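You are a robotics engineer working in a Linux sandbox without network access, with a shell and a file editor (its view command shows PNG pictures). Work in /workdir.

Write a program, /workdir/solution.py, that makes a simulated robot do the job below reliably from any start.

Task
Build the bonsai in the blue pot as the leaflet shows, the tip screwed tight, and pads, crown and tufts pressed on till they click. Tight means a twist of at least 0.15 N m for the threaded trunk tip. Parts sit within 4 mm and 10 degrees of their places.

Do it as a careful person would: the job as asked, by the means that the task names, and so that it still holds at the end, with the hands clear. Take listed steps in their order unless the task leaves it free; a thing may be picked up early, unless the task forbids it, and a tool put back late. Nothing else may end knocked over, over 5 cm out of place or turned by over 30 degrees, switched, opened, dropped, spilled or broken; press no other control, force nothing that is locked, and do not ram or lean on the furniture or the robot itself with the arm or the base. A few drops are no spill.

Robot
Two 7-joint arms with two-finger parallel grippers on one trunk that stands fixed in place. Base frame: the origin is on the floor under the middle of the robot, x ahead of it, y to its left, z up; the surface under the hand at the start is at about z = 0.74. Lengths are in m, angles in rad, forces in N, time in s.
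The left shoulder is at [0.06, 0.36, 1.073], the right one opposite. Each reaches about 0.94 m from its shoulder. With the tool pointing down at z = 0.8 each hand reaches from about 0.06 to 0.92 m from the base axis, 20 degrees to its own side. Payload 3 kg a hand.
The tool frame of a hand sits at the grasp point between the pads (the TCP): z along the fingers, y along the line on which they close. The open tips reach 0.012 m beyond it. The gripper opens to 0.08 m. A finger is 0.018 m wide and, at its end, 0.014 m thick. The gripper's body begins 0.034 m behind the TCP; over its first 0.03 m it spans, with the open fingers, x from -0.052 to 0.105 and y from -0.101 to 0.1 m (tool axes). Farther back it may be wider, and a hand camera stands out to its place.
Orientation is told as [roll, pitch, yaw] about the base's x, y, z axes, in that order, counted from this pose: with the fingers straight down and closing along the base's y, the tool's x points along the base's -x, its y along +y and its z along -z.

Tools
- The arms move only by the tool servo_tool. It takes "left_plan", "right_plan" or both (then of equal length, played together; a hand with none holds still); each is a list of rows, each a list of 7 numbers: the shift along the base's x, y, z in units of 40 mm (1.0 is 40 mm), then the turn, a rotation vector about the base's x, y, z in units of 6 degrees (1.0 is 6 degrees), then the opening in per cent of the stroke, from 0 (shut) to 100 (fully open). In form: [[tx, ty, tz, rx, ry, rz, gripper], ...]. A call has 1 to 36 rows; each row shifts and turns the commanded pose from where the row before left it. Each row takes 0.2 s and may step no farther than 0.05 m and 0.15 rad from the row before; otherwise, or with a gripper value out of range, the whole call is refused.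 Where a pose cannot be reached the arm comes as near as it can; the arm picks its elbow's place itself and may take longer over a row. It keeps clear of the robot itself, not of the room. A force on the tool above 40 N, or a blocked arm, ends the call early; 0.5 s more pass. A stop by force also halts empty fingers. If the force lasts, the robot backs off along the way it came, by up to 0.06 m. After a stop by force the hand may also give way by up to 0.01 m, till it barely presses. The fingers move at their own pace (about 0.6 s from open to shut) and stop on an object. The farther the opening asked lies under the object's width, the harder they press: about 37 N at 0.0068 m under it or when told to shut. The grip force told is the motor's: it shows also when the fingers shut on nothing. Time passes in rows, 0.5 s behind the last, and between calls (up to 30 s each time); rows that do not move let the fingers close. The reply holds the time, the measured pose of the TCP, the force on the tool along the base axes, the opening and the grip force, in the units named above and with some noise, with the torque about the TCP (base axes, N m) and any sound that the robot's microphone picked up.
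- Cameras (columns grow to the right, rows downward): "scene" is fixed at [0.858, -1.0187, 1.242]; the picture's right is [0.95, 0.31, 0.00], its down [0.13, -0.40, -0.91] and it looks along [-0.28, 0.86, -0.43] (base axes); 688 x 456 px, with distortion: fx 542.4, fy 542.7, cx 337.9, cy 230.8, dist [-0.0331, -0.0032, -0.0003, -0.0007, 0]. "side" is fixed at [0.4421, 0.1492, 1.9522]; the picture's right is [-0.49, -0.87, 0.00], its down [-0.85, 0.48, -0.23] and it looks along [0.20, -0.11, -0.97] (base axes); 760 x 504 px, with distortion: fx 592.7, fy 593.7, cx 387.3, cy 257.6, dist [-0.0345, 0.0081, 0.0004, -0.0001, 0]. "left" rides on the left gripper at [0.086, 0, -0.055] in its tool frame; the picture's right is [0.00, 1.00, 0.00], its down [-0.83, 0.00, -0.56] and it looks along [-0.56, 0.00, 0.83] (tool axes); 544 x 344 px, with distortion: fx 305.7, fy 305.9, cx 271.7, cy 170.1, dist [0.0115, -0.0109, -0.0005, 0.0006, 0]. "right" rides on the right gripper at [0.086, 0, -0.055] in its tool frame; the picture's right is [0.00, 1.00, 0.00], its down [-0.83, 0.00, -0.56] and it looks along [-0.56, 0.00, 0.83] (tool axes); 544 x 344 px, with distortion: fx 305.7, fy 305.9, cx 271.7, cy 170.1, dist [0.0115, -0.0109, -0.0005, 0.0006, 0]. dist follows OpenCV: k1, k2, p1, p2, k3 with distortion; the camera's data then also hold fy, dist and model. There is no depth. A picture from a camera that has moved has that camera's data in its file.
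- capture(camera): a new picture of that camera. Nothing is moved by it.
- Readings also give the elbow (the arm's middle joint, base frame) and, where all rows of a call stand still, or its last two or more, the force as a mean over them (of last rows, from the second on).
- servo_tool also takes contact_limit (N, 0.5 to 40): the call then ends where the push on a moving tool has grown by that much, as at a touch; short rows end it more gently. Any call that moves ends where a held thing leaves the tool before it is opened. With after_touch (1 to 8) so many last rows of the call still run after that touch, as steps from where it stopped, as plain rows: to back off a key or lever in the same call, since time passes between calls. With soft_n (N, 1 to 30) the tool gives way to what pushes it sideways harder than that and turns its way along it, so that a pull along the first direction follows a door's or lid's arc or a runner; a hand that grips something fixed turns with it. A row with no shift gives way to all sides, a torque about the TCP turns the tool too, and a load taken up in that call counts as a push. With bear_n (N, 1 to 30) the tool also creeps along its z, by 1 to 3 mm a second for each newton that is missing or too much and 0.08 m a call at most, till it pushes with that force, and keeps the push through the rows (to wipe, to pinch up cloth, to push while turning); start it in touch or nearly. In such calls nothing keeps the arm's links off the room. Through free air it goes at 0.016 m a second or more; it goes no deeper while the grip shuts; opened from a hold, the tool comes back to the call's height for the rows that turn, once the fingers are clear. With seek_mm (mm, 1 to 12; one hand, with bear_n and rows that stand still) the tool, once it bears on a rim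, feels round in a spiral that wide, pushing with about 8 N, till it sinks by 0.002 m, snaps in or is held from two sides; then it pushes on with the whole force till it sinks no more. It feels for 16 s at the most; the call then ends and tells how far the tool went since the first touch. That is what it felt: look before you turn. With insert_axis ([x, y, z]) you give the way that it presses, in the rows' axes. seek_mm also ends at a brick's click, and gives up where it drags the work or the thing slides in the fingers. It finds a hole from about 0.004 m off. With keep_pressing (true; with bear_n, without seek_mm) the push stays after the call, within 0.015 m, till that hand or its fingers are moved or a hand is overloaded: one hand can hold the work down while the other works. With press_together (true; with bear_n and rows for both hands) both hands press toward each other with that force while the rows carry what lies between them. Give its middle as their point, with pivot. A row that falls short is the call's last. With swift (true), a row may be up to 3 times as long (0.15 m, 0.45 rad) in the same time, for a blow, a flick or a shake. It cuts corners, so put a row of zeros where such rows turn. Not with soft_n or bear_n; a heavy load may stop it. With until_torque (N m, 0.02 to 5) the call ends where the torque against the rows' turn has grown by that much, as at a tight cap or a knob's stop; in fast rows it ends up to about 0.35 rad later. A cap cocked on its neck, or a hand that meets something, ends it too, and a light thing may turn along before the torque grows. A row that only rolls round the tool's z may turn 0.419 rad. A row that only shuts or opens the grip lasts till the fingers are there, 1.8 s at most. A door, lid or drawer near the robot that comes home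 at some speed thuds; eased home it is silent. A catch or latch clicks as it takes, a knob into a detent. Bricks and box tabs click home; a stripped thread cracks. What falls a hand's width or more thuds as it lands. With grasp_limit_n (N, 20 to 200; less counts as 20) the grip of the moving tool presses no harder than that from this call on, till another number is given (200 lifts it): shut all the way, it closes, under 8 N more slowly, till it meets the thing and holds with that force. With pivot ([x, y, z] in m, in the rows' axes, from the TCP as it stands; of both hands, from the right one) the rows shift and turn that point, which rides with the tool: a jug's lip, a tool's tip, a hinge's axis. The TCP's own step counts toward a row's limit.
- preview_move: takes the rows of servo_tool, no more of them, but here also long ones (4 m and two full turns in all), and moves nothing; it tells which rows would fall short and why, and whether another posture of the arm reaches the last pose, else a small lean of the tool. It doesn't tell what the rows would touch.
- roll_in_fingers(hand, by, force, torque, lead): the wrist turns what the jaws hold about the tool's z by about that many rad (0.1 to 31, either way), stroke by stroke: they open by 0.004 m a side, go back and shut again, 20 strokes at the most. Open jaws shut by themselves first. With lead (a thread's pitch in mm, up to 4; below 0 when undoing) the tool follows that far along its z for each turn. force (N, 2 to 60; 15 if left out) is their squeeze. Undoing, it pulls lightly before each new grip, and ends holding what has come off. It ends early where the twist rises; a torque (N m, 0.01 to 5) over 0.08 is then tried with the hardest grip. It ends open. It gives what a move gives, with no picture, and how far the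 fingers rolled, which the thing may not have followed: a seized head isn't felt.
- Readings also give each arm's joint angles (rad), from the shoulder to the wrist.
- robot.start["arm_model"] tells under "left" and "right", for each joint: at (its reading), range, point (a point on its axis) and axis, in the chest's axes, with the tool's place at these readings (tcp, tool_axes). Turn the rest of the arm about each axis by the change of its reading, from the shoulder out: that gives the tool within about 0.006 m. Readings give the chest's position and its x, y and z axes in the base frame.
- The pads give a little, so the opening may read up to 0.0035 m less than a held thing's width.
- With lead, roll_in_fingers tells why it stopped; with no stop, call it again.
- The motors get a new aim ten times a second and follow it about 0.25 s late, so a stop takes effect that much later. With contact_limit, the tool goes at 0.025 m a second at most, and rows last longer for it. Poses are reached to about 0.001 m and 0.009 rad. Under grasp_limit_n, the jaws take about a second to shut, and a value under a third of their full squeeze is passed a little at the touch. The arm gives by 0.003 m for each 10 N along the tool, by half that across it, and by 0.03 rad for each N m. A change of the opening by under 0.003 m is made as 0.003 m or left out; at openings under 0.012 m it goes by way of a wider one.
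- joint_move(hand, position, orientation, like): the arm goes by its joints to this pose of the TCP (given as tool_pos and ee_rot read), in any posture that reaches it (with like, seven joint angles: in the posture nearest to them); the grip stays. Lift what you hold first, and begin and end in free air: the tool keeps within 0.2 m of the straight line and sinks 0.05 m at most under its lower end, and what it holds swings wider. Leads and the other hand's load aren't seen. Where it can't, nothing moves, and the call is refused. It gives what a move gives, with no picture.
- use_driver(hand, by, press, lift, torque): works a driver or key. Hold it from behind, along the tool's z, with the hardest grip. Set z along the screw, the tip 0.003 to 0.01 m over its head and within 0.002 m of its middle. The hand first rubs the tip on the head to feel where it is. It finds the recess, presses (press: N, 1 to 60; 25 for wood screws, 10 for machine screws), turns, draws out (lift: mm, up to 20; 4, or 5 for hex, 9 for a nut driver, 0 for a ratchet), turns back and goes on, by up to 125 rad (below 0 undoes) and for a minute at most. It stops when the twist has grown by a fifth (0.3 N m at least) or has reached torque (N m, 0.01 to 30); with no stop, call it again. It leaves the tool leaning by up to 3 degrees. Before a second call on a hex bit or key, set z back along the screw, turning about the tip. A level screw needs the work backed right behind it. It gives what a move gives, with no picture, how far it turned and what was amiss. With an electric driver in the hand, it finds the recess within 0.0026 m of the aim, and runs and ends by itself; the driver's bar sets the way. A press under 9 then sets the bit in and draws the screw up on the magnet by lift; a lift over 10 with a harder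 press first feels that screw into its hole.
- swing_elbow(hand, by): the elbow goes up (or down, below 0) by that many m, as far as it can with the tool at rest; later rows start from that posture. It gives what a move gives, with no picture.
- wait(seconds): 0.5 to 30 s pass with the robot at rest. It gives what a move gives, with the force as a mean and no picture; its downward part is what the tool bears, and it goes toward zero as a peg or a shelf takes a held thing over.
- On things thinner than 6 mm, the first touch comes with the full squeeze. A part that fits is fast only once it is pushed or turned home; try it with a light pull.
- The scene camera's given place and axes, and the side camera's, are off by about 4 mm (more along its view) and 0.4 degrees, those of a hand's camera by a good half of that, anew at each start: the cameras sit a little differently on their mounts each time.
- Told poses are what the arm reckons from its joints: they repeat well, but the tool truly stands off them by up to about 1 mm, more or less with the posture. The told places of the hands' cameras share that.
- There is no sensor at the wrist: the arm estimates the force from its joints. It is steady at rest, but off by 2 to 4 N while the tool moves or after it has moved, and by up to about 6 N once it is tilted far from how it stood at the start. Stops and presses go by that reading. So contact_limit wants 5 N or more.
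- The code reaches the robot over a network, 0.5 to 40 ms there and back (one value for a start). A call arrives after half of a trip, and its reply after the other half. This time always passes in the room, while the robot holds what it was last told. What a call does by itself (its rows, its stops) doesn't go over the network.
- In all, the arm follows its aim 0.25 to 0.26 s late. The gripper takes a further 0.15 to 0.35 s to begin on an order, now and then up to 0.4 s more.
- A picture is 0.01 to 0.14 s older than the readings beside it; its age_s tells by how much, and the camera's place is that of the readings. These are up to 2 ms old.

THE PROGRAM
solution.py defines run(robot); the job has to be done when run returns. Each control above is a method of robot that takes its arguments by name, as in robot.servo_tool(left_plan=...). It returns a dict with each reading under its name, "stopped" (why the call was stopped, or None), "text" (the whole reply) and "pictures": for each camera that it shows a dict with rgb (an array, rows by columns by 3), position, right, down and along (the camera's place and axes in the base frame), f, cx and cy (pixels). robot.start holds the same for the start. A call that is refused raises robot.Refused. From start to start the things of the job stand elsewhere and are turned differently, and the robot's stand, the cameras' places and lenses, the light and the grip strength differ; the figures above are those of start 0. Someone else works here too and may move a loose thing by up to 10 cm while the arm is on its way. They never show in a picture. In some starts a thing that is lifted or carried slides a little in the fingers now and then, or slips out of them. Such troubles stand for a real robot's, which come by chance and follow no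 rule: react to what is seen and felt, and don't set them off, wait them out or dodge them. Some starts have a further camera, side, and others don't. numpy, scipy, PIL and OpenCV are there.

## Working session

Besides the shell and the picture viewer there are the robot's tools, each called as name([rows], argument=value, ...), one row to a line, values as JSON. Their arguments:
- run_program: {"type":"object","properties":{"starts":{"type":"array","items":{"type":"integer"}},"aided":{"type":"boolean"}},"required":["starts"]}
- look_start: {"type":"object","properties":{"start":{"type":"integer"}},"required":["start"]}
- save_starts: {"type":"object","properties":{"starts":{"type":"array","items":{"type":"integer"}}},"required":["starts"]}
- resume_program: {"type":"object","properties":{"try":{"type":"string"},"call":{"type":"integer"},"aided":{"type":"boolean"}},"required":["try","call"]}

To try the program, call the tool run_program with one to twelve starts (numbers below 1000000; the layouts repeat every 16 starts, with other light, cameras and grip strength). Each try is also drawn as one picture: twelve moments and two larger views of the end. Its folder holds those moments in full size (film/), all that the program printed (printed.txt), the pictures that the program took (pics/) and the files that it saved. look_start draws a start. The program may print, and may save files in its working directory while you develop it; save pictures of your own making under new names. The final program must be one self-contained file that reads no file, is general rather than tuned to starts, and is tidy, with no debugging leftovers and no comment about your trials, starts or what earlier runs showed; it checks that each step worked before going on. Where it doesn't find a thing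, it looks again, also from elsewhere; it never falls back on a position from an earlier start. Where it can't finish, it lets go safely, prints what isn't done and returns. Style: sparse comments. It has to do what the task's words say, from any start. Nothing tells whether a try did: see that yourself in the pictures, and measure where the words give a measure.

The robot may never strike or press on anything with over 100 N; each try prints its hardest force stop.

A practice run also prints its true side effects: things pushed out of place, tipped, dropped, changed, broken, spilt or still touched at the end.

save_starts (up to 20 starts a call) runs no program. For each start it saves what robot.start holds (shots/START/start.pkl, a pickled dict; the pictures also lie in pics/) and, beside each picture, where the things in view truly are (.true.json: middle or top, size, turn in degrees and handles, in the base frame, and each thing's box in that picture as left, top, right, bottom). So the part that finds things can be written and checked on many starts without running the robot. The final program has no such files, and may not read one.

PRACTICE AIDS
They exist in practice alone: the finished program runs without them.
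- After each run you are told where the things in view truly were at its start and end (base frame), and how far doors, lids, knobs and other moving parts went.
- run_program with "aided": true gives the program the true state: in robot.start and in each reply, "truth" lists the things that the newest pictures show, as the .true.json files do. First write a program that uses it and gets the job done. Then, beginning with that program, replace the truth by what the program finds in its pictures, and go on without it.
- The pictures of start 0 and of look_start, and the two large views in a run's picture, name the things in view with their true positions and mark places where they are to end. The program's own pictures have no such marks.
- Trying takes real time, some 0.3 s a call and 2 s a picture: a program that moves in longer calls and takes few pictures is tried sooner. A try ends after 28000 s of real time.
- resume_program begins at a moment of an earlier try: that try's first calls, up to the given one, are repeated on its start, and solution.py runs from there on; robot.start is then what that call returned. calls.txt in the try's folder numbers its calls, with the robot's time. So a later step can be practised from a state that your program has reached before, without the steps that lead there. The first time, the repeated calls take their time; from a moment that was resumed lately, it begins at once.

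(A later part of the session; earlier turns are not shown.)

```bash
cd /workdir && cat src/e_hand.py src/f_find.py
```

```text
# ---------------------------------------------------------------- one arm with its hand and camera

FAST, SLOW, CREEP = 0.04, 0.005, 0.002  # m a row
TOUCH = 8.0
OPEN = 0.08


class Trouble(Exception):
    """A step went wrong and has to be begun afresh."""


class Hand:
    def __init__(self, robot, name, readings):
        self.robot, self.name, self.readings = robot, name, readings
        chest = pose(np.array(robot.start["chest axes"]).T, robot.start["chest position"])
        self.chain = Chain(robot.start["arm_model"][name], chest)
        self.side = 1 if name == "left" else -1
        self.mount, self.gain = np.zeros(7), np.ones(3)
        self.aim, self.opening = self.tool, OPEN
        self.part, self.hold = None, None  # what is held, and its pose in the tool frame
        self.clicked = False
        self.camera = inverse(self.tool) @ self.view(robot.start["pictures"][name]).told

    @property
    def tool(self):
        R = Rotation.from_euler("xyz", self.readings[self.name + "_ee_rot"]).as_matrix()
        return pose(R @ DOWNWARD, self.readings[self.name + "_tool_pos"])

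    @property
    def width(self):
        return self.readings[self.name + "_gripper_width"]

    @property
    def joints(self):
        return np.array(self.readings[self.name + "_joint angles"])

    def note(self, reply):
        self.readings.update(reply)
        self.clicked |= any(sound in str(reply.get("heard")) for sound in ("snap", "click"))
        if reply["stopped"]:
            self.aim = self.tool
        return reply

    def play(self, steps, **options):
        rows = [[*map(float, d[:3] / 0.04), *map(float, np.degrees(d[3:]) / 6), float(100 * self.opening / OPEN)]
                for d in steps]
        for first in range(0, len(rows), 36):
            reply = self.note(self.robot.servo_tool(**{self.name + "_plan": rows[first:first + 36]}, **options))
            if reply["stopped"]:
                break
        return reply

    def follow(self, *legs, **options):
        """Goes straight from pose to pose; each leg is a pose and the length of its rows."""
        lag = difference(self.tool, self.aim)
        at, steps = nudged(self.aim, lag * (0.3 if norm(lag[:3]) < 0.002 else 1)), []
        for T, step in legs:
            d = difference(T, at)
            n = int(max(1, np.ceil(norm(d[:3]) / step), np.ceil(norm(d[3:]) / 0.14)))
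            at, steps = T, steps + [d / n] * n
        self.aim = at
        return self.play(steps, **options)

    def go(self, T, step=FAST):
        if self.follow((T, step))["stopped"]:
            raise Trouble(f"the {self.name} arm met something")

    def settle(self, T):
        for _ in range(3):
            self.go(T, 0.015)
            if norm(difference(self.tool, T)[:3]) < 0.0006:
                break

    def feel(self, T):
        """Goes to T slowly, ending at a touch; tells how far it stayed off."""
        way = T[:3, 3] - self.tool[:3, 3]
        near = [(shifted(T, -unit(way) * 0.014), SLOW)] if norm(way) > 0.018 else []
        self.follow(*near, (T, CREEP), contact_limit=TOUCH)
        return norm(T[:3, 3] - self.tool[:3, 3])

    def rise(self, by, step=0.015):
        self.go(shifted(self.tool, UP * by), step)

    def jaws(self, opening):
        self.opening = min(opening, OPEN)
        self.play([np.zeros(6)])

    def press(self, force, seek=0):
        """Bears straight down, feeling round for a hole if asked."""
        options = {"seek_mm": seek} if seek else {}
        self.play([np.zeros(6)] * (3 if seek else 7), bear_n=force, insert_axis=[0, 0, -1], **options)
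        self.aim = self.tool

    def view(self, picture):
        return View(picture, self.mount, self.gain, self.tool, self.width, self.part and (self.part.kind, self.hold))

    def look(self):
        return self.view(self.robot.capture(camera=self.name)["pictures"][self.name])

    def as_balls(self):
        """The hand and forearm as an obstacle to the other arm."""
        body = balls_at(apply(self.tool, [[0.02, y, z] for y in (-0.06, 0.06) for z in (-0.04, -0.12)]), 0.09)
        return np.vstack([body, self.chain.links(self.joints[None])[0]])

    def rate(self, tools, width, balls, floor, top):
        """The cost of coming down on each pose from `top` above it: tight room, strained joints and crossing over count."""
        room, slack = np.full((2, len(tools)), 1.0)
        alive = np.flatnonzero((hand_height(tools, width) > floor + 0.0012) & self.chain.within_reach(tools))
        for rise in (0, top, *np.arange(0.012, top, 0.018)):
            poses = pose(None, UP * rise) @ tools[alive]
            room[alive] = np.minimum(room[alive], hand_gap(poses, width, balls) + 0.002 * (rise == 0))
            alive, poses = alive[room[alive] > 0.0028], poses[room[alive] > 0.0028]
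            if len(alive) and rise in (0, top):
                postures, spare = self.chain.solve(poses)
                slack[alive] = np.minimum(slack[alive], spare)
                room[alive] = np.minimum(room[alive], self.arm_gap(postures, balls, floor))
                alive = alive[(room[alive] > 0.0028) & (slack[alive] > 0.1)]
        cost = np.full(len(tools), np.inf)
        cost[alive] = (0.8 * ramp(room, 0.008, 0.003) + 0.1 * ramp(room, 0.03, 0) + 0.7 * ramp(slack, 0.5, 0.1)
                       + ramp(-self.side * tools[:, 1, 3], 0.05, 0.4))[alive]
        return cost

    def arm_gap(self, postures, balls, floor):
        links = self.chain.links(postures)
        return np.minimum(ball_gap(links, balls[balls[:, 2] > floor + 0.03]), links[..., 2].min(1) - floor - 0.09) - 0.005

    def travel(self, goal, balls, floor):
        """Goes up, across by the joints and down, no higher than it takes to keep clear."""
        best = None
        for height in floor + np.arange(0.06, 0.45, 0.03):
            ends = np.array([shifted(T, UP * max(0, height - T[2, 3])) for T in (self.tool, goal)])
            first, last = self.chain.solve(ends[:1], self.joints)[0], self.chain.solve(ends[1:])[0]
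            postures = first + np.linspace(0, 1, int(np.abs(last - first).max() / 0.03) + 3)[:, None] * (last - first)
            tools = self.chain.forward(postures)[0]
            room = np.min([hand_gap(tools, self.width, balls), hand_height(tools, self.width) - floor,
                           self.arm_gap(postures, balls, floor)], 0)
            if self.part is not None:
                load = np.array([placed(T @ self.hold, BALLS[self.part.kind]) for T in tools])
                room = np.minimum(room, np.minimum(ball_gap(load, balls), load[..., 2].min(1) - floor - 0.02))
            along = np.linalg.norm(tools[:, None, :3, 3] - ends[:, :3, 3], axis=-1).min(1)
            turned = np.minimum(*(np.abs(postures - q).max(1) for q in (first, last)))
            spare = (room - np.minimum(0.002 + 0.5 * along + 0.05 * turned, 0.022)).min()
            if best is None or spare > best[0]:
                best = spare, tools
            if spare > 0:
                break
        spare, tools = best
        if spare < -0.015:
            raise Trouble(f"no clear way for the {self.name} arm")
        self.run_through(tools, goal)

    def run_through(self, tools, goal):
        way = [tools[0]]
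        for T, after in zip(tools[1:], tools[2:]):
            d = difference(after, way[-1])
            if norm(d[:3]) > FAST or norm(d[3:]) > 0.14:
                way.append(T)
        legs = [(way[0], 0.03)] + [(T, FAST) for T in way + [tools[-1]] * 2] + [(goal, 0.025)]
        if self.follow(*legs)["stopped"]:
            raise Trouble(f"the {self.name} arm met something")
        if norm(difference(self.tool, goal)[:3]) > 0.003:
            self.go(goal)
        miss = difference(self.tool, goal)
        if norm(miss[:3]) > 0.006 or norm(miss[3:]) > 0.05:
            raise Trouble(f"the {self.name} arm fell short")


# ---------------------------------------------------------------- finding things on the table

CELL = 0.0025
TABLE_HEIGHT, BOARD_HEIGHT = 0.74, 0.009
TIP_LEAN = np.radians(112)  # the tip rests on its taper


class Grid:
    """A patch of the table seen from above."""

    def __init__(self, low, high):
        self.low = np.array(low, float)
        self.xy = np.stack(np.meshgrid(*(np.arange(a, b, CELL) for a, b in zip(low, high)), indexing="ij"), -1)

    def at(self, z):
        return np.dstack([self.xy, np.full(self.xy.shape[:2], z)])

    def fuse(self, views, hidden, z, *names):
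        """The named colours at height z, averaged over the views; near, steep views count most."""
        points = self.at(z)
        total, weights = np.zeros((len(names), *points.shape[:2])), np.full(points.shape[:2], 1e-6)
        for view, mask in zip(views, hidden):
            uv, way = view.project(points), view.camera[:3, 3] - points
            weight = view.inside(uv) * (1 - view.sample(uv, np.float32(mask)))
            weight = weight * (0.3 * way[..., 2] / (way ** 2).sum(-1)) ** 3
            for layer, name in zip(total, names):
                layer += weight * view.sample(uv, view.layer(name))
            weights += weight
        return total / weights

    def peaks(self, score, least, apart):
        """The cells of a score's peaks, the highest first."""
        score, found = score.copy(), []
        while score.max() > least and len(found) < 16:
            best = np.unravel_index(score.argmax(), score.shape)
            found.append(best)
            score[np.linalg.norm(self.xy - self.xy[best], axis=-1) < apart] = 0
        return found


def disc_mean(image, radius):
    n = int(radius / CELL) + 1
    kernel = ramp(np.hypot(*np.mgrid[-n:n + 1, -n:n + 1]), radius / CELL + 0.5, radius / CELL - 0.5)
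    return cv2.filter2D(image, -1, kernel / kernel.sum())


def largest_patch(mask):
    _, labels, stats, _ = cv2.connectedComponentsWithStats(np.uint8(mask))
    return labels == 1 + stats[1:, cv2.CC_STAT_AREA].argmax() if mask.any() else mask


def table_colour(views):
    points = Grid((0.45, -0.45), (0.85, 0.45)).at(TABLE_HEIGHT)
    pixels = np.vstack([view.sample(uv)[view.inside(uv)] for view in views for uv in [view.project(points)]])
    pixels = pixels[(pixels.mean(1) > 0.8 * np.median(pixels.mean(1))) & (pixels[:, 2] > 0.6 * pixels[:, 0])]
    return np.median(pixels[pixels.max(1) <= max(250, np.percentile(pixels.max(1), 15))], axis=0)


def find_table(views, hidden):
    """The table top's least and greatest x and y."""
    grid = Grid((0.1, -0.95), (1.05, 0.95))
    top = largest_patch(disc_mean(grid.fuse(views, hidden, TABLE_HEIGHT, "table")[0], 0.005) > 0.5)
    rows, columns = (np.flatnonzero(top.sum(axis) > 0.25 * top.sum(axis).max()) for axis in (1, 0))
    return grid.xy[rows[0], columns[0]], grid.xy[rows[-1], columns[-1]]


def find_board(grid, views, hidden):
    """The outline of the wooden board, or None."""
    patch = largest_patch(disc_mean(grid.fuse(views, hidden, TABLE_HEIGHT + BOARD_HEIGHT, "board")[0], 0.005) > 0.5)
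    if patch.sum() * CELL ** 2 < 0.015:
        return None
    return cv2.boxPoints(cv2.minAreaRect(np.float32(grid.xy[patch] / MM))) * MM


def find_leaflet(views, rng):
    """The corners of the leaning leaflet, from features matched between pictures, or None."""
    sift, points = cv2.SIFT_create(), [np.zeros((0, 3))]
    features = [sift.detectAndCompute(cv2.resize(np.uint8(v.rgb[..., 1]), None, fx=2, fy=2), None) for v in views]
    for (a, (keys_a, looks_a)), (b, (keys_b, looks_b)) in combinations(zip(views, features), 2):
        if min(len(keys_a), len(keys_b)) < 2:
            continue
        matches = [m for m, n in cv2.BFMatcher().knnMatch(looks_a, looks_b, k=2) if m.distance < 0.8 * n.distance]
        if not matches:
            continue
        ray_a = a.rays(np.array([keys_a[m.queryIdx].pt for m in matches]) / 2 - 0.25)
        ray_b = b.rays(np.array([keys_b[m.trainIdx].pt for m in matches]) / 2 - 0.25)
        base, normal = b.camera[:3, 3] - a.camera[:3, 3], np.cross(ray_a, ray_b)
        depth = (np.cross(base, ray_b) * normal).sum(1) / ((normal ** 2).sum(1) + 1e-9)
        good = (np.abs(unit(normal) @ base) < 0.004) & (np.linalg.norm(normal, axis=1) > 0.15) & (depth > 0.1)
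        points.append((a.camera[:3, 3] + ray_a * depth[:, None])[good])
    points = np.vstack(points)
    points = points[(np.abs(points[:, 2] - TABLE_HEIGHT - 0.16) < 0.14) & (np.abs(points[:, 0] - 0.9) < 0.35)]
    best = []
    for _ in range(600 if len(points) > 20 else 0):
        p = rng.choice(points, 3, replace=False)
        normal = unit(np.cross(p[1] - p[0], p[2] - p[0]))
        if 0.3 < abs(normal[2]) < 0.8:
            best = max(best, points[np.abs((points - p[0]) @ normal) < 0.005], key=len)
    if len(best) < 20:
        return None
    middle = best.mean(0)
    normal = np.linalg.svd(best - middle, full_matrices=False)[2][2]
    across = unit(np.cross(UP, normal))
    upward = np.cross(normal, across)
    low, high = np.percentile((best - middle) @ across, [1, 99])
    margin = max(0.02, (LEAFLET_WIDTH - high + low) / 2 + 0.005)
    foot = middle - upward * (middle[2] - TABLE_HEIGHT) / upward[2]
    return np.array([foot + across * side + upward * up for side in (low - margin, high + margin) for up in (0, 0.32)])


def find_pot(grid, views, hidden):
    """The pot's rough pose from its blue rim round green moss, up to half a turn, or None."""
    rim, moss = np.float32(grid.fuse(views, hidden, TABLE_HEIGHT + RIM_TOP * MM, "rim", "leaf"))
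    rim, n = disc_mean(rim, 0.004), int(0.13 / CELL)
    offsets = np.dstack(np.mgrid[-n:n + 1, -n:n + 1]) * CELL
    best = 0.55, None
    for yaw in np.radians(np.arange(0, 180, 3)):
        edge = (np.abs(offsets @ yawed(yaw)[:2, :2]) - np.array(POT_HALF) * MM + 0.003).max(-1)
        score = sum(cv2.filter2D(image, -1, kernel / kernel.sum(), borderType=cv2.BORDER_CONSTANT) for image, kernel in
                    ((rim, np.abs(edge) < 0.003), (moss, np.abs(edge + 0.015) < 0.008)))
        if score.max() > best[0]:
            place = grid.xy[np.unravel_index(score.argmax(), score.shape)]
            best = score.max(), pose(yawed(yaw), [*place, TABLE_HEIGHT])
    return best[1]


def best_views(views, hidden, point, count=3):
    """The nearest, steepest views that show the point, with their masks."""
    around = point + ring(0, 0, 0, 0.02, 6)

    def merit(pair):
        view, mask = pair
        uv, way = view.project(around), view.camera[:3, 3] - point
        return np.mean(view.inside(uv) * (1 - view.sample(uv, np.float32(mask)))) ** 3 * way[2] / (way @ way)

    return tuple(map(list, zip(*sorted(zip(views, hidden), key=merit, reverse=True)[:count])))


def doubt(across, height, tilt, yaw):
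    return np.array([across, across, height, tilt, tilt, yaw])


def fit_best(kind, starts, views, hidden, spread, reaches=(5, 3, 2)):
    return max((fit_pose(MODELS[kind], T, views, spread, reaches, hidden=hidden) for T in starts), key=Fit.share)


def section_starts(name, disc, views, hidden, floor):
    """The likeliest poses of a section whose disc is at that point, by how well its twigs lie on bark."""
    _, top, _, twigs = SECTIONS[name]
    middle = np.array([*top[:2], SECTION_HEIGHT]) * MM
    spine = np.vstack([twig_line(nodes)[0][2:] for nodes in twigs]) * MM - middle
    leans = [np.zeros(3), *ring(0, 0, 0, 0.17, 6), *ring(0, 0, 0, 0.34, 10)]
    turns = np.array([yawed(yaw) @ turn(lean) for yaw in np.radians(np.arange(0, 360, 4)) for lean in leans])
    points = disc + spine @ turns.transpose(0, 2, 1)
    score = -20 * np.maximum(floor - points[..., 2].min(1), 0) + turns[:, 2, 2]
    for view, mask in zip(views, hidden):
        uv = view.project(points)
        seen = view.inside(uv) * (1 - view.sample(uv, np.float32(mask)))
        lines = cv2.GaussianBlur(view.layer("bark"), (0, 0), 1) - cv2.GaussianBlur(view.layer("bark"), (0, 0), 8)
        score += 1.5 * (seen * (view.sample(uv, lines) - 0.05)).mean(1)
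    return [pose(R, disc - R @ middle) for R in turns[np.argsort(-score)[:3]]]


def resting(kind, xy, floor, tilt=0.0, yaw=0.0):
    """The pose of a round part with its middle over xy."""
    R, points = yawed(yaw) @ turn([0, tilt, 0]), MODELS[kind].points
    middle = R @ UP * PROFILES[kind][-1][0] * 0.45 * MM
    return pose(R, [*(xy - middle[:2]), floor - (points @ R[2]).min()])


class Part:
    def __init__(self, kind, T):
        self.kind, self.T = kind, T


def find_parts(grid, views, hidden, floor_at, wanted):
    """The loose parts of the wanted kinds."""
    floor = floor_at(grid.low)
    leaf, lime, tuft, stone, bark = grid.fuse(views, hidden, floor + 0.014, "leaf", "lime", "tuft", "stone", "bark")
    parts = []
    for cell in grid.peaks(disc_mean(leaf, 0.022), 0.5, 0.04):
        kind = "crown" if disc_mean(lime, 0.018)[cell] > 0.55 else "pad"
        parts.append(Part(kind, resting(kind, grid.xy[cell], floor_at(grid.xy[cell]))))
    parts += [Part("tuft", resting("tuft", grid.xy[cell], floor_at(grid.xy[cell])))
              for cell in grid.peaks(disc_mean(tuft, 0.012) - disc_mean(tuft, 0.035), 0.35, 0.025)]

    names = [name for name in SECTIONS if name in wanted]
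    for name, colour in zip(names, grid.fuse(views, hidden, floor + 0.03, *names)):
        score = disc_mean(colour, SECTIONS[name][2] * MM) * ramp(disc_mean(bark, 0.03), 0.02, 0.1)
        fits = []
        for cell in grid.peaks(score - disc_mean(colour, 0.03), 0.15, 0.03)[:3]:
            disc = np.r_[grid.xy[cell], floor_at(grid.xy[cell]) + SECTION_HEIGHT * MM]
            near = best_views(views, hidden, disc)
            fits.append(fit_best(name, section_starts(name, disc, *near, floor), *near, doubt(0.005, 0.005, 0.2, 0.1)))
        parts += [Part(name, fit.T) for fit in sorted(fits, key=Fit.share)[-1:] if fit.share() > 0.45]

    def unclaimed(colour, radius, least):
        taken = np.vstack([[9, 9, 9, 0]] + [placed(part.T, BALLS[part.kind]) for part in parts])
        cells = grid.peaks(disc_mean(colour, radius) - disc_mean(colour, 0.035), least, 0.025)
        return [cell for cell in cells if np.linalg.norm(taken[:, :2] - grid.xy[cell], axis=1).min() > 0.007]

    def fit_at(cell, kind, postures, spread):
        xy = grid.xy[cell]
        return fit_best(kind, [resting(kind, xy, floor_at(xy), *posture) for posture in postures],
                        *best_views(views, hidden, np.r_[xy, floor]), spread, (6, 5, 3, 2))

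    if "tip" in wanted:
        postures = [(0, 0)] + [(TIP_LEAN, yaw) for yaw in np.radians(np.arange(0, 360, 30))]
        fits = [fit_at(cell, "tip", postures, doubt(0.004, 0.002, 0.1, 0.3)) for cell in unclaimed(bark, 0.011, 0.25)[:4]]
        parts += [Part("tip", fit.T) for fit in sorted(fits, key=Fit.share)[-1:] if fit.share() > 0.45]

    rocks, cells = [kind for kind in HOLLOWS if kind in wanted], unclaimed(stone, 0.009, 0.25)[:6]
    if rocks and cells:
        fits = [[fit_at(cell, kind, [(0, 0)], doubt(0.004, 0.0005, 0.01, 0.001)) for kind in rocks] for cell in cells]
        radii = np.sqrt([disc_mean(stone, 0.022)[cell] for cell in cells]) * 23
        merit = np.array([[fit.share() for fit in row] for row in fits]) - 2 * np.abs(
            np.log(radii[:, None] / [HOLLOWS[kind][2] for kind in rocks]))
        parts += [Part(rocks[k], fits[i][k].T) for i, k in zip(*linear_sum_assignment(-merit)) if merit[i, k] > 0]
    return parts
```

```bash
cd /workdir && cat src/g_bench.py src/h_plan.py
```

```text
# ---------------------------------------------------------------- what is known of the bench

STAGE = (0.5, 0.0)


class Bench:
    def __init__(self):
        self.floor, self.pot = TABLE_HEIGHT, None
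        self.table = self.leaflet = self.board = None
        self.fixtures = np.zeros((0, 4))
        self.loose, self.built = [], []

    def on_board(self, xy, margin=0.0):
        return self.board is not None and cv2.pointPolygonTest(
            np.float32(self.board), tuple(map(float, xy)), True) > -margin

    def floor_at(self, xy):
        return self.floor + BOARD_HEIGHT * self.on_board(xy)

    def balls(self, without=(), built=None):
        """All obstacles but the given loose parts; `built` looks ahead to a later stage."""
        parts = [placed(part.T, BALLS[part.kind]) for part in self.loose if part not in without]
        if self.pot is not None:
            parts += [placed(self.pot @ step.seat, BALLS[step.kind]) for step in built or self.built]
            parts.append(placed(self.pot, POT_BALLS))
        return np.vstack([self.fixtures, *parts])

    def pot_model(self, only=None):
        """The pot with all that is built, or `only` one step's part in its own frame; the rest just hides things."""
        stack = sum(step.kind in SECTIONS for step in self.built)
        pieces = tray_pieces()
        if not any(step.kind == "tip" for step in self.built):
            pieces += rod_pieces(min(STUMP_TOP + SECTION_PITCH * stack, ROD_TOP - 1))
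        if only:
            pieces = [(BLANK, points) for _, points in pieces]
        for step in self.built:
            shown = step is only if only else step.kind in SECTIONS
            swell = 1 if shown or step.kind in SECTIONS else 1.08
            pieces += [(material if shown else BLANK, points * swell + step.seat[:3, 3] / MM)
                       for material, points in part_pieces(step.kind)]
        return Model([(material, points - (only.seat[:3, 3] / MM if only else 0)) for material, points in pieces])

    def hidden(self, view, pot=False):
        """The mask of the hand, the leaflet and, if asked, the pot."""
        bodies = []
        if self.leaflet is not None:
            bodies.append(np.vstack([self.leaflet, self.leaflet * [1, 1, 0] + UP * self.floor]))
        if pot:
            x, y = POT_HALF
            bodies += [apply(self.pot, box(-x, x, -y, y, 0, RIM_TOP) * MM), *self.pot_model().bodies(self.pot)]
        return view.mask(bodies)

    def map_fixtures(self, views):
        self.leaflet = find_leaflet(views, np.random.default_rng(0))
        hidden = [self.hidden(view) for view in views]
        self.table = find_table(views, hidden)
        self.board = find_board(Grid(*self.table), views, hidden)
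        self.map_obstacles()

    def map_obstacles(self):
        balls = [self.fixtures]
        if self.leaflet is not None:
            sides = [spaced(self.leaflet[i:i + 2], 0.014) for i in (0, 2)]
            lines = [*zip(*sides), *((p, [*p[:2], self.floor]) for side in sides for p in side)]
            behind = unit((self.leaflet[1] - self.leaflet[0]) * [1, 1, 0]) * 0.006
            balls += [balls_at(spaced(line, 0.014) + behind, 0.008) for line in lines]
        if self.board is not None:
            corners = np.c_[self.board, np.full(4, self.floor + BOARD_HEIGHT - 0.003)]
            balls.append(balls_at(spaced([*corners, corners[0]], 0.006), 0.0035))
            balls += [balls_at(spaced([p, p + corners[3] - corners[0]], 0.013), 0.003) for p in spaced(corners[:2], 0.013)]
        self.fixtures = np.vstack(balls)

    def find_pot(self, views):
        hidden = [self.hidden(view) for view in views]
        rough = find_pot(Grid(*self.table), views, hidden)
        if rough is None:
            return False
        rough[2, 3] = self.floor
        near, masks = best_views(views, hidden, rough[:3, 3], 4)
        fits = [fit_pose(self.pot_model(), rough @ pose(yawed(flip)), near, doubt(0.006, 0.001, 0.002, 0.06),
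                         (8, 6, 4, 3), hidden=masks) for flip in (0, np.pi)]
        self.pot = max(fits, key=lambda fit: fit.share(IN_MOSS, STEEL, BARK, DISC)).T
        return True

    def find_parts(self, views, wanted):
        low, high = self.table
        hidden = [self.hidden(view, pot=True) for view in views]
        self.loose = find_parts(Grid(low - 0.005, high - 0.01), views, hidden, self.floor_at, wanted)

    def free_spots(self, part, R, count=4):
        """Poses with that tilt on the bare table: roomy, and near the middle where both hands reach."""
        grid = Grid(*self.table)
        free = np.pad(np.ones(np.array(grid.xy.shape[:2]) - 2, np.uint8), 1)
        cells = np.int32(np.clip((self.balls([part])[:, :2] - grid.low) / CELL, 0, np.array(free.shape) - 1))
        free[cells[:, 0], cells[:, 1]] = 0
        room = cv2.distanceTransform(free, cv2.DIST_L2, 5) * CELL
        places = grid.xy[::6, ::6].reshape(-1, 2)
        under_tree = ramp(np.linalg.norm(places - apply(self.pot, np.r_[ROD, 0] * MM)[:2], axis=1), 0.24, 0.16)
        spots = []
        for yaw in np.arange(12) * np.pi / 6:
            T = pose(yawed(yaw) @ R)
            points = apply(T, MODELS[part.kind].points[::5])
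            cells = np.int32(np.clip((places[:, None] + points[:, :2] - grid.low) / CELL, 0, np.array(free.shape) - 1))
            least = room[cells[..., 0], cells[..., 1]].min(1)
            merit = np.minimum(least, 0.05) - (least < 0.018) - 0.1 * (np.linalg.norm(places - STAGE, axis=1) + under_tree)
            height = self.floor - apply(T, MODELS[part.kind].points)[:, 2].min()
            spots += [shifted(T, [*places[i], height]) for i in np.argsort(-merit)[:count * 3:3]]
        return np.array(spots)


# ---------------------------------------------------------------- choosing how to carry a part

# the height on a part's axis at which the pads close, and its width there, in mm
GRIPS = {"large rock": (19, 36), "medium rock": (15, 28.5), "small rock": (13, 22.5), "tuft": (9, 28), "pad": (9, 51.5),
         "crown": (11, 57.5), "tip": (9, 26.5), "red": (14, 41), "yellow": (14, 37.5), "blue": (14, 35),
         "white": (14, 32), "orange": (14, 29.5)}
PLAY_TO_PICK, PLAY_TO_LEAVE = 0.009, 0.005
HIGH, LOW = 0.11, 0.045  # heights to look from
YAWS = np.array([pose(yawed(yaw)) for yaw in np.radians(np.arange(0, 360, 10))])


def width_of(kind):
    return GRIPS[kind][1] * MM


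def grip_point(kind):
    height = GRIPS[kind][0]
    foot, top = np.array(SECTIONS[kind][:2])[:, :2] if kind in SECTIONS else np.zeros((2, 2))
    return np.r_[foot + (top - foot) * height / SECTION_HEIGHT, height] * MM


def holds(kind, rough=False):
    """Poses of a part in the tool frame, each with its cost; `rough` adds those that only do to move it aside."""
    leans = [0, *(s * lean for lean in (8, 15, 22, 29, 36, 43, 55, 65, 75, 85, 95, 105, 115) for s in (-1, 1))]
    touches = [(0, 2.5), (0, 5), (0, 7.5), (-4, 8), (4, 8)]  # where the part meets the pads: tool x and z in mm
    turns = [(0.0, np.eye(3))]
    if kind in SECTIONS:
        # a slanted trunk tips in jaws that close along its slant
        slants = np.abs(YAWS[:, 1, :2] @ np.subtract(*SECTIONS[kind][:2])[:2])
        turns = [(0.1 * slant + (slant > 1.8), T[:3, :3]) for slant, T in zip(slants, YAWS) if rough or slant < 1.8]
        leans, touches = (0, -15, 15, -28, 28, -41), [(0, 2.5), (0, 5), (0, 8), (0, 11)]
    elif rough:
        turns += [(1.0, turn([roll, 0, 0])) for roll in (-0.2, 0.2)]
    for lean, (x, z), (cost, R) in product(leans, touches, turns):
        R = turn([0, np.radians(lean), 0]) @ DOWNWARD @ R
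        yield cost + abs(lean) / 90 + (abs(x) + z - 2.5) / 12, pose(R, np.array([x, 0, z]) * MM - R @ grip_point(kind))


def drop_of(hold, entry):
    """How far a section is above its seat when the rod through it comes near the hand."""
    depths = np.arange(0.03, entry, 0.003)
    tools = np.array([shifted(inverse(hold), -UP * depth) for depth in depths]).reshape(-1, 4, 4)
    blocked = depths[hand_gap(tools, OPEN, balls_at([0, 0, 0], 0.0055)) < 0.002]
    return entry - blocked[0] + 0.003 if len(blocked) else 0.0


def equivalents(kind, T):
    """The poses that a part cannot be told from."""
    if kind in SECTIONS:
        return T[None]
    spins = YAWS if tilt_of(T) < 0.5 else np.vstack([YAWS, YAWS @ pose(yawed(np.radians(5)))])
    return pose(yawed(heading(T[:3, 2])) @ turn([0, tilt_of(T), 0]), T[:3, 3]) @ spins


class Plan:
    """A hand, how it holds the part, the part's poses when taken and when seated, and its last slide."""

    def __init__(self, cost, hand, hold, start, goal, drop):
        self.cost, self.hand, self.hold, self.start, self.goal, self.drop = cost, hand, hold, start, goal, drop


def plan_carry(hands, balls, floor, part, goals, entry=0.0):
    """The cheapest way to take a part to one of the goals, or None."""
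    kind, width, starts = part.kind, width_of(part.kind), equivalents(part.kind, part.T)
    twigs = placed(part.T, twig_balls(kind)) if kind in SECTIONS else np.zeros((0, 4))
    options = [(cost + drop / 0.05, hold, drop) for cost, hold in holds(kind)
               for drop in [drop_of(hold, entry) if kind in SECTIONS else 0.0]]
    best = Plan(np.inf, *[None] * 5)
    for cost, hold, drop in sorted(options, key=lambda option: option[0]):
        for hand in hands:
            if cost > best.cost - 0.1:
                return best
            take = hand.rate(starts @ inverse(hold), width + PLAY_TO_PICK, np.vstack([balls, twigs]), floor, HIGH)
            if cost + take.min() < best.cost:
                tools = pose(None, UP * drop) @ goals @ inverse(hold)
                leave = hand.rate(tools, width + PLAY_TO_LEAVE, balls, floor, entry - drop + HIGH)
                total = cost + take.min() + leave.min()
                if total < best.cost:
                    best = Plan(total, hand, hold, starts[take.argmin()], goals[leave.argmin()], drop)
    return best if best.hand else None
```

```bash
cd /workdir && cat src/i_job.py
```

```text
# ---------------------------------------------------------------- the job

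SURVEY = [(0.40, 0.42, -22), (0.58, 0.42, -18), (0.62, 0.42, 12), (0.62, 0.24, 12), (0.62, 0.08, -15), (0.40, 0.10, -22)]
SURVEY_HEIGHT = 0.34
ATTEMPTS = 2


class Builder:
    def __init__(self, robot):
        readings = dict(robot.start)
        self.hands = [Hand(robot, name, readings) for name in HANDS]
        self.bench, self.steps = Bench(), leaflet_steps()

    # -- getting about

    def other(self, hand):
        return self.hands[hand is self.hands[0]]

    def park(self, hand):
        home = facing((0.33, hand.side * 0.48, self.bench.floor + SURVEY_HEIGHT))
        if norm(difference(hand.tool, home)) > 0.02:
            hand.travel(home, self.bench.balls(), self.bench.floor)

    def move(self, hand, goal):
        self.park(self.other(hand))
        hand.travel(goal, np.vstack([self.bench.balls(), self.other(hand).as_balls()]), self.bench.floor)

    # -- looking

    def survey(self):
        views = {hand: [] for hand in self.hands}
        for hand in self.hands:
            for x, y, pitch in SURVEY:
                self.move(hand, facing((x, hand.side * y, self.bench.floor + SURVEY_HEIGHT), 0, pitch))
                views[hand].append(hand.look())
            hand.gain[:] = 1 / table_colour(views[hand])
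        return sum(views.values(), [])

    def look_round(self, hand, point, distance, count):
        """Pictures of a point from reachable poses that differ as much as they can."""
        bench, sight = self.bench, apply(hand.camera, UP * distance)
        tools = [facing((0, 0, 0), yaw, pitch) for yaw in range(0, 360, 20) for pitch in (-35, -15, 10)]
        tools = np.array([shifted(T, point - apply(T, sight)) for T in tools])
        tools = tools[hand.rate(tools, OPEN, bench.balls() + [0, 0, 0, 0.015], bench.floor + 0.1, 0) < 0.6]
        chosen = []
        while len(chosen) < min(count, len(tools)):
            chosen.append(max(tools, key=lambda T: min(norm(difference(T, U)[3:]) for U in chosen or tools[:1])))
        views = []
        for T in sorted(chosen, key=lambda T: hand.chain.solve(T[None])[0][0, 6]):
            self.move(hand, T)
            views.append(hand.look())
        return views

    def take_stock(self):
        """Finds the pot and all loose parts afresh."""
        bench, first = self.bench, self.bench.pot is None
        views = self.survey()
        if first:
            bench.map_fixtures(views)
        if not bench.find_pot(views):
            raise Trouble("the pot was not found")
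        if first:
            near = sum((self.look_round(hand, apply(bench.pot, UP * 0.08), 0.23, 4) for hand in self.hands[::-1]), [])
            near += [view for view in views if view.inside(view.project(bench.pot[:3, 3]), 30)]
            bench.pot = fit_pose(bench.pot_model(), bench.pot, near, doubt(0.005, 0.003, 0.003, 0.05), (8, 6, 4, 3, 2, 2),
                                 hidden=[bench.hidden(view) for view in near],
                                 mounts=[hand.mount for hand in self.hands]).T
            bench.floor = bench.pot[2, 3]
        bench.find_parts(views, {step.kind for step in self.steps if step not in bench.built})

    def refit_part(self, part, views):
        T, lying = part.T, tilt_of(part.T) > 0.1
        if part.kind in SECTIONS or lying:
            spread = doubt(0.004, 0.003, 0.06, 0.1)
        else:
            spread = doubt(0.004, 0.0005, 0.005, 0.001)
        fit = fit_pose(MODELS[part.kind], T, views, spread, (10, 6, 4, 3),
                       hidden=[self.bench.hidden(view, pot=True) for view in views])
        if fit.share() < 0.4:
            raise Trouble(f"the {part.kind} is not where it was")
        part.T = fit.T if part.kind in SECTIONS else untwisted(fit.T, T)

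    def refit_seat(self, step, views):
        """The pose of a step's seat as these pictures show it."""
        bench, hidden = self.bench, [self.bench.hidden(view) for view in views]
        fit = fit_pose(bench.pot_model(), bench.pot, views, doubt(0.0015, 0.0004, 0.001, 0.015), (8, 5, 3, 2), hidden=hidden)
        if fit.seen and fit.share() < 0.35:
            raise Trouble("the pot is not where it was")
        bench.pot = pose(yawed(heading(fit.T[:3, 0])), [*fit.T[:2, 3], bench.floor])
        if step.on is None:
            return fit.T @ step.seat
        fit = fit_pose(bench.pot_model(step.on), fit.T @ step.on.seat, views, doubt(0.0007, 0.0007, 0.006, 0.03),
                       (8, 5, 3, 2), hidden=hidden)
        return fit.T @ inverse(step.on.seat) @ step.seat

    def refit_hold(self, hand, view):
        """Corrects the held part's pose in the fingers."""
        kind = hand.part.kind
        spread = [0.002, 0.001, 0.002, 0.02, 0.06, 0.02] if kind in SECTIONS else [0.001, 0.001, 0.0005, 0.01, 0.02, 0.01]
        fit = fit_pose(MODELS[kind], hand.hold, [view.from_tool()], np.array(spread), (10, 6, 4, 3))
        if kind in SECTIONS or norm(difference(fit.T, hand.hold)[:3]) > 0.002:
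            hand.hold = fit.T if kind in SECTIONS else untwisted(fit.T, hand.hold)

    # -- carrying

    def plan(self, part, goals, entry=0.0, balls=None):
        balls = self.bench.balls([part]) if balls is None else balls
        return plan_carry(self.hands, balls, self.bench.floor, part, goals, entry)

    def take(self, part, plan):
        hand, width = plan.hand, width_of(part.kind)
        part.T, views = plan.start, []
        hand.opening = width + PLAY_TO_PICK
        self.move(hand, shifted(part.T @ inverse(plan.hold), UP * HIGH))
        for height in (LOW, 0):
            views.append(hand.look())
            self.refit_part(part, views)
            tool = part.T @ inverse(plan.hold)
            hand.settle(shifted(tool, UP * max(height, 0.03)))
        if hand.feel(tool) > 0.003:
            raise Trouble(f"the fingers met something beside the {part.kind}")
        hand.settle(tool)
        hand.jaws(0)
        if not width - 0.006 < hand.width < width + 0.003:
            hand.jaws(width + PLAY_TO_PICK)
            raise Trouble(f"the grip missed the {part.kind}")
        hand.part, hand.hold = part, inverse(hand.tool) @ part.T
        self.bench.loose.remove(part)
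        hand.rise(0.04, 0.008)

    def leave(self, hand, rise):
        hand.jaws(width_of(hand.part.kind) + PLAY_TO_LEAVE)
        hand.part = None
        hand.rise(rise, 0.01)

    def set_down(self, hand, goal):
        part, tool = hand.part, goal @ inverse(hand.hold)
        self.move(hand, shifted(tool, UP * LOW))
        hand.feel(shifted(tool, -UP * 0.001))
        part.T = hand.tool @ hand.hold
        self.bench.loose.append(part)
        self.leave(hand, LOW)

    def move_aside(self, part):
        """Takes a part to a free spot, upright if it can; tells whether it did."""
        for R in (np.eye(3), part.T[:3, :3]):
            plan = self.plan(part, self.bench.free_spots(part, R))
            if plan:
                self.take(part, plan)
                self.set_down(plan.hand, plan.goal)
                return True
        return False

    def make_room(self):
        """Moves aside the parts that the growing tree would hem in."""
        bench, last = self.bench, {step.kind: i for i, step in enumerate(self.steps)}
        for part in [part for part in bench.loose if norm(part.T[:3, 3] - bench.pot[:3, 3]) < 0.3]:
            turn_ = last[part.kind]
            gone = [part] + [other for other in bench.loose if last[other.kind] < turn_]
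            step = self.steps[turn_]
            if step not in bench.built and not self.plan(part, equivalents(part.kind, bench.pot @ step.seat), step.entry,
                                                         bench.balls(gone, self.steps[:turn_])):
                self.move_aside(part)

    def fetch(self, step):
        """Picks up a part for the step, moving it or its neighbours aside where one grasp won't do."""
        bench = self.bench
        for _ in range(4):
            seats = equivalents(step.kind, bench.pot @ step.seat)
            parts = sorted((part for part in bench.loose if part.kind == step.kind),
                           key=lambda part: norm(part.T[:3, 3] - seats[0, :3, 3]))
            if not parts:
                raise Trouble(f"no {step.kind} was found")
            for part in parts[:3]:
                plan = self.plan(part, seats, step.entry)
                if plan:
                    self.take(part, plan)
                    return plan
            around = sorted(bench.loose, key=lambda part: norm(part.T[:3, 3] - parts[0].T[:3, 3]))
            if not any(map(self.move_aside, around[:3])):
                break
        raise Trouble(f"no grasp takes the {step.kind} to its place")

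    # -- assembling

    def bring(self, step, plan):
        """Takes the held part to just above its entry; returns the part's pose when seated."""
        hand, views = plan.hand, []
        offset = inverse(self.bench.pot @ step.seat) @ plan.goal
        self.move(hand, shifted(plan.goal @ inverse(hand.hold), UP * (step.entry + HIGH)))
        for height in (LOW, 0.004):
            views.append(hand.look())
            if len(views) == 1:
                self.refit_hold(hand, views[0])
                views[0].load = step.kind, hand.hold
            goal = self.refit_seat(step, views) @ offset
            hand.settle(shifted(goal @ inverse(hand.hold), UP * (step.entry + height)))
        return goal

    @staticmethod
    def lower(hand, goal, by):
        """Lowers the held part till it touches or is `by` above the goal; returns its height above the goal."""
        if height_over(hand, goal) > by:
            hand.feel(shifted(hand.aim, UP * (by - height_over(hand, goal))))
        return height_over(hand, goal)

    def seat_rock(self, hand, step, goal):
        self.lower(hand, goal, -0.003)
        for seek in (0, 3, 5):
            if height_over(hand, goal) > 0.0025:
                hand.press(10, seek)
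        if height_over(hand, goal) > 0.003:
            raise Trouble(f"the {step.name} did not find its hollow")

    def press_on(self, hand, step, goal):
        hand.clicked = False
        self.lower(hand, goal, -0.002)
        for force in (19, 24, 29):
            if not hand.clicked:
                hand.press(force, seek=4 * (height_over(hand, goal) > 0.004))
        if not hand.clicked:
            raise Trouble(f"the {step.name} did not click")

    def thread(self, hand, step, goal, drop):
        depth = drop or -0.002
        for _ in range(3):
            if self.lower(hand, goal, depth) < drop + 0.003:
                return
            hand.press(9, seek=3)
        raise Trouble(f"the {step.name} did not slide down the rod")

    def stand_tip(self, hand, step, goal):
        if self.lower(hand, goal, 0.003) > step.entry - 0.0025:
            hand.press(8, seek=3)
        if height_over(hand, goal) > step.entry - 0.0025:
            raise Trouble("the tip did not find the stud")

    def screw_tip(self, step):
        bench = self.bench
        part = Part("tip", shifted(bench.pot @ step.seat, UP * 0.004))
        tools = part.T @ YAWS @ inverse(pose(DOWNWARD, UP * 0.017))
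        costs = [hand.rate(tools, 0.045, bench.balls(), bench.floor, HIGH) for hand in self.hands]
        hand, cost = min(zip(self.hands, costs), key=lambda pair: np.sort(pair[1])[:18].clip(0, 3).sum())
        tool = tools[cost.argmin()]
        hand.opening = 0.04
        self.move(hand, shifted(tool, UP * LOW))
        seat = self.refit_seat(step, [hand.look()])
        tool[:2, 3] = seat[:2, 3]
        hand.settle(shifted(tool, UP * 0.03))
        hand.feel(tool)
        hand.settle(tool)
        hand.jaws(0)
        if not 0.02 < hand.width < 0.029:
            hand.jaws(0.04)
            raise Trouble("the tip is not on the stud")
        tight = 0
        for _ in range(8):
            reply = hand.note(hand.robot.roll_in_fingers(hand=hand.name, by=28, lead=1.5, torque=0.22))
            hand.aim, hand.opening = hand.tool, hand.width
            tight = tight + 1 if "twist" in str(reply["stopped"]) else 0
            if tight >= 2 and reply["fingers rolled"] < 4:
                hand.rise(LOW)
                return
        raise Trouble("the tip did not get tight")

    def do(self, step):
        plan = self.fetch(step)
        hand, goal = plan.hand, self.bring(step, plan)
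        if step.kind in HOLLOWS:
            self.seat_rock(hand, step, goal)
        elif step.kind in SECTIONS:
            self.thread(hand, step, goal, plan.drop)
        elif step.kind == "tip":
            self.stand_tip(hand, step, goal)
        else:
            self.press_on(hand, step, goal)
        self.leave(hand, step.entry - plan.drop + LOW)
        self.bench.built.append(step)
        if step.kind == "tip":
            self.screw_tip(step)

    def free_hands(self):
        """Backs both hands out and lays down what they still hold."""
        bench = self.bench
        for hand in self.hands:
            if hand.part and hand.width < width_of(hand.part.kind) - 0.008:
                hand.part = None
            if not hand.part:
                hand.jaws(max(hand.width, 0.03))
            hand.rise(max(0.0, min(0.15, bench.floor + 0.3 - hand.tool[2, 3])))
            if hand.part:
                part = hand.part
                spots = np.vstack([bench.free_spots(part, R) for R in (np.eye(3), part.T[:3, :3])])
                costs = hand.rate(spots @ inverse(hand.hold), hand.width + 0.01, bench.balls(), bench.floor, LOW)
                self.set_down(hand, spots[costs.argmin()])

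    def build(self):
        fresh = False
        for step in self.steps:
            for _ in range(ATTEMPTS):
                try:
                    if not fresh:
                        self.free_hands()
                        self.take_stock()
                        self.make_room()
                        fresh = True
                    self.do(step)
                    break
                except Trouble as trouble:
                    print(f"{step.name}: {trouble}")
                    fresh = False
            else:
                break
        self.free_hands()
        for hand in self.hands:
            self.park(hand)
        missing = [step.name for step in self.steps if step not in self.bench.built]
        print("Not done: " + ", ".join(missing) if missing else "The bonsai is built.")


def height_over(hand, goal):
    return (hand.tool @ hand.hold)[2, 3] - goal[2, 3]


def run(robot):
    Builder(robot).build()
```

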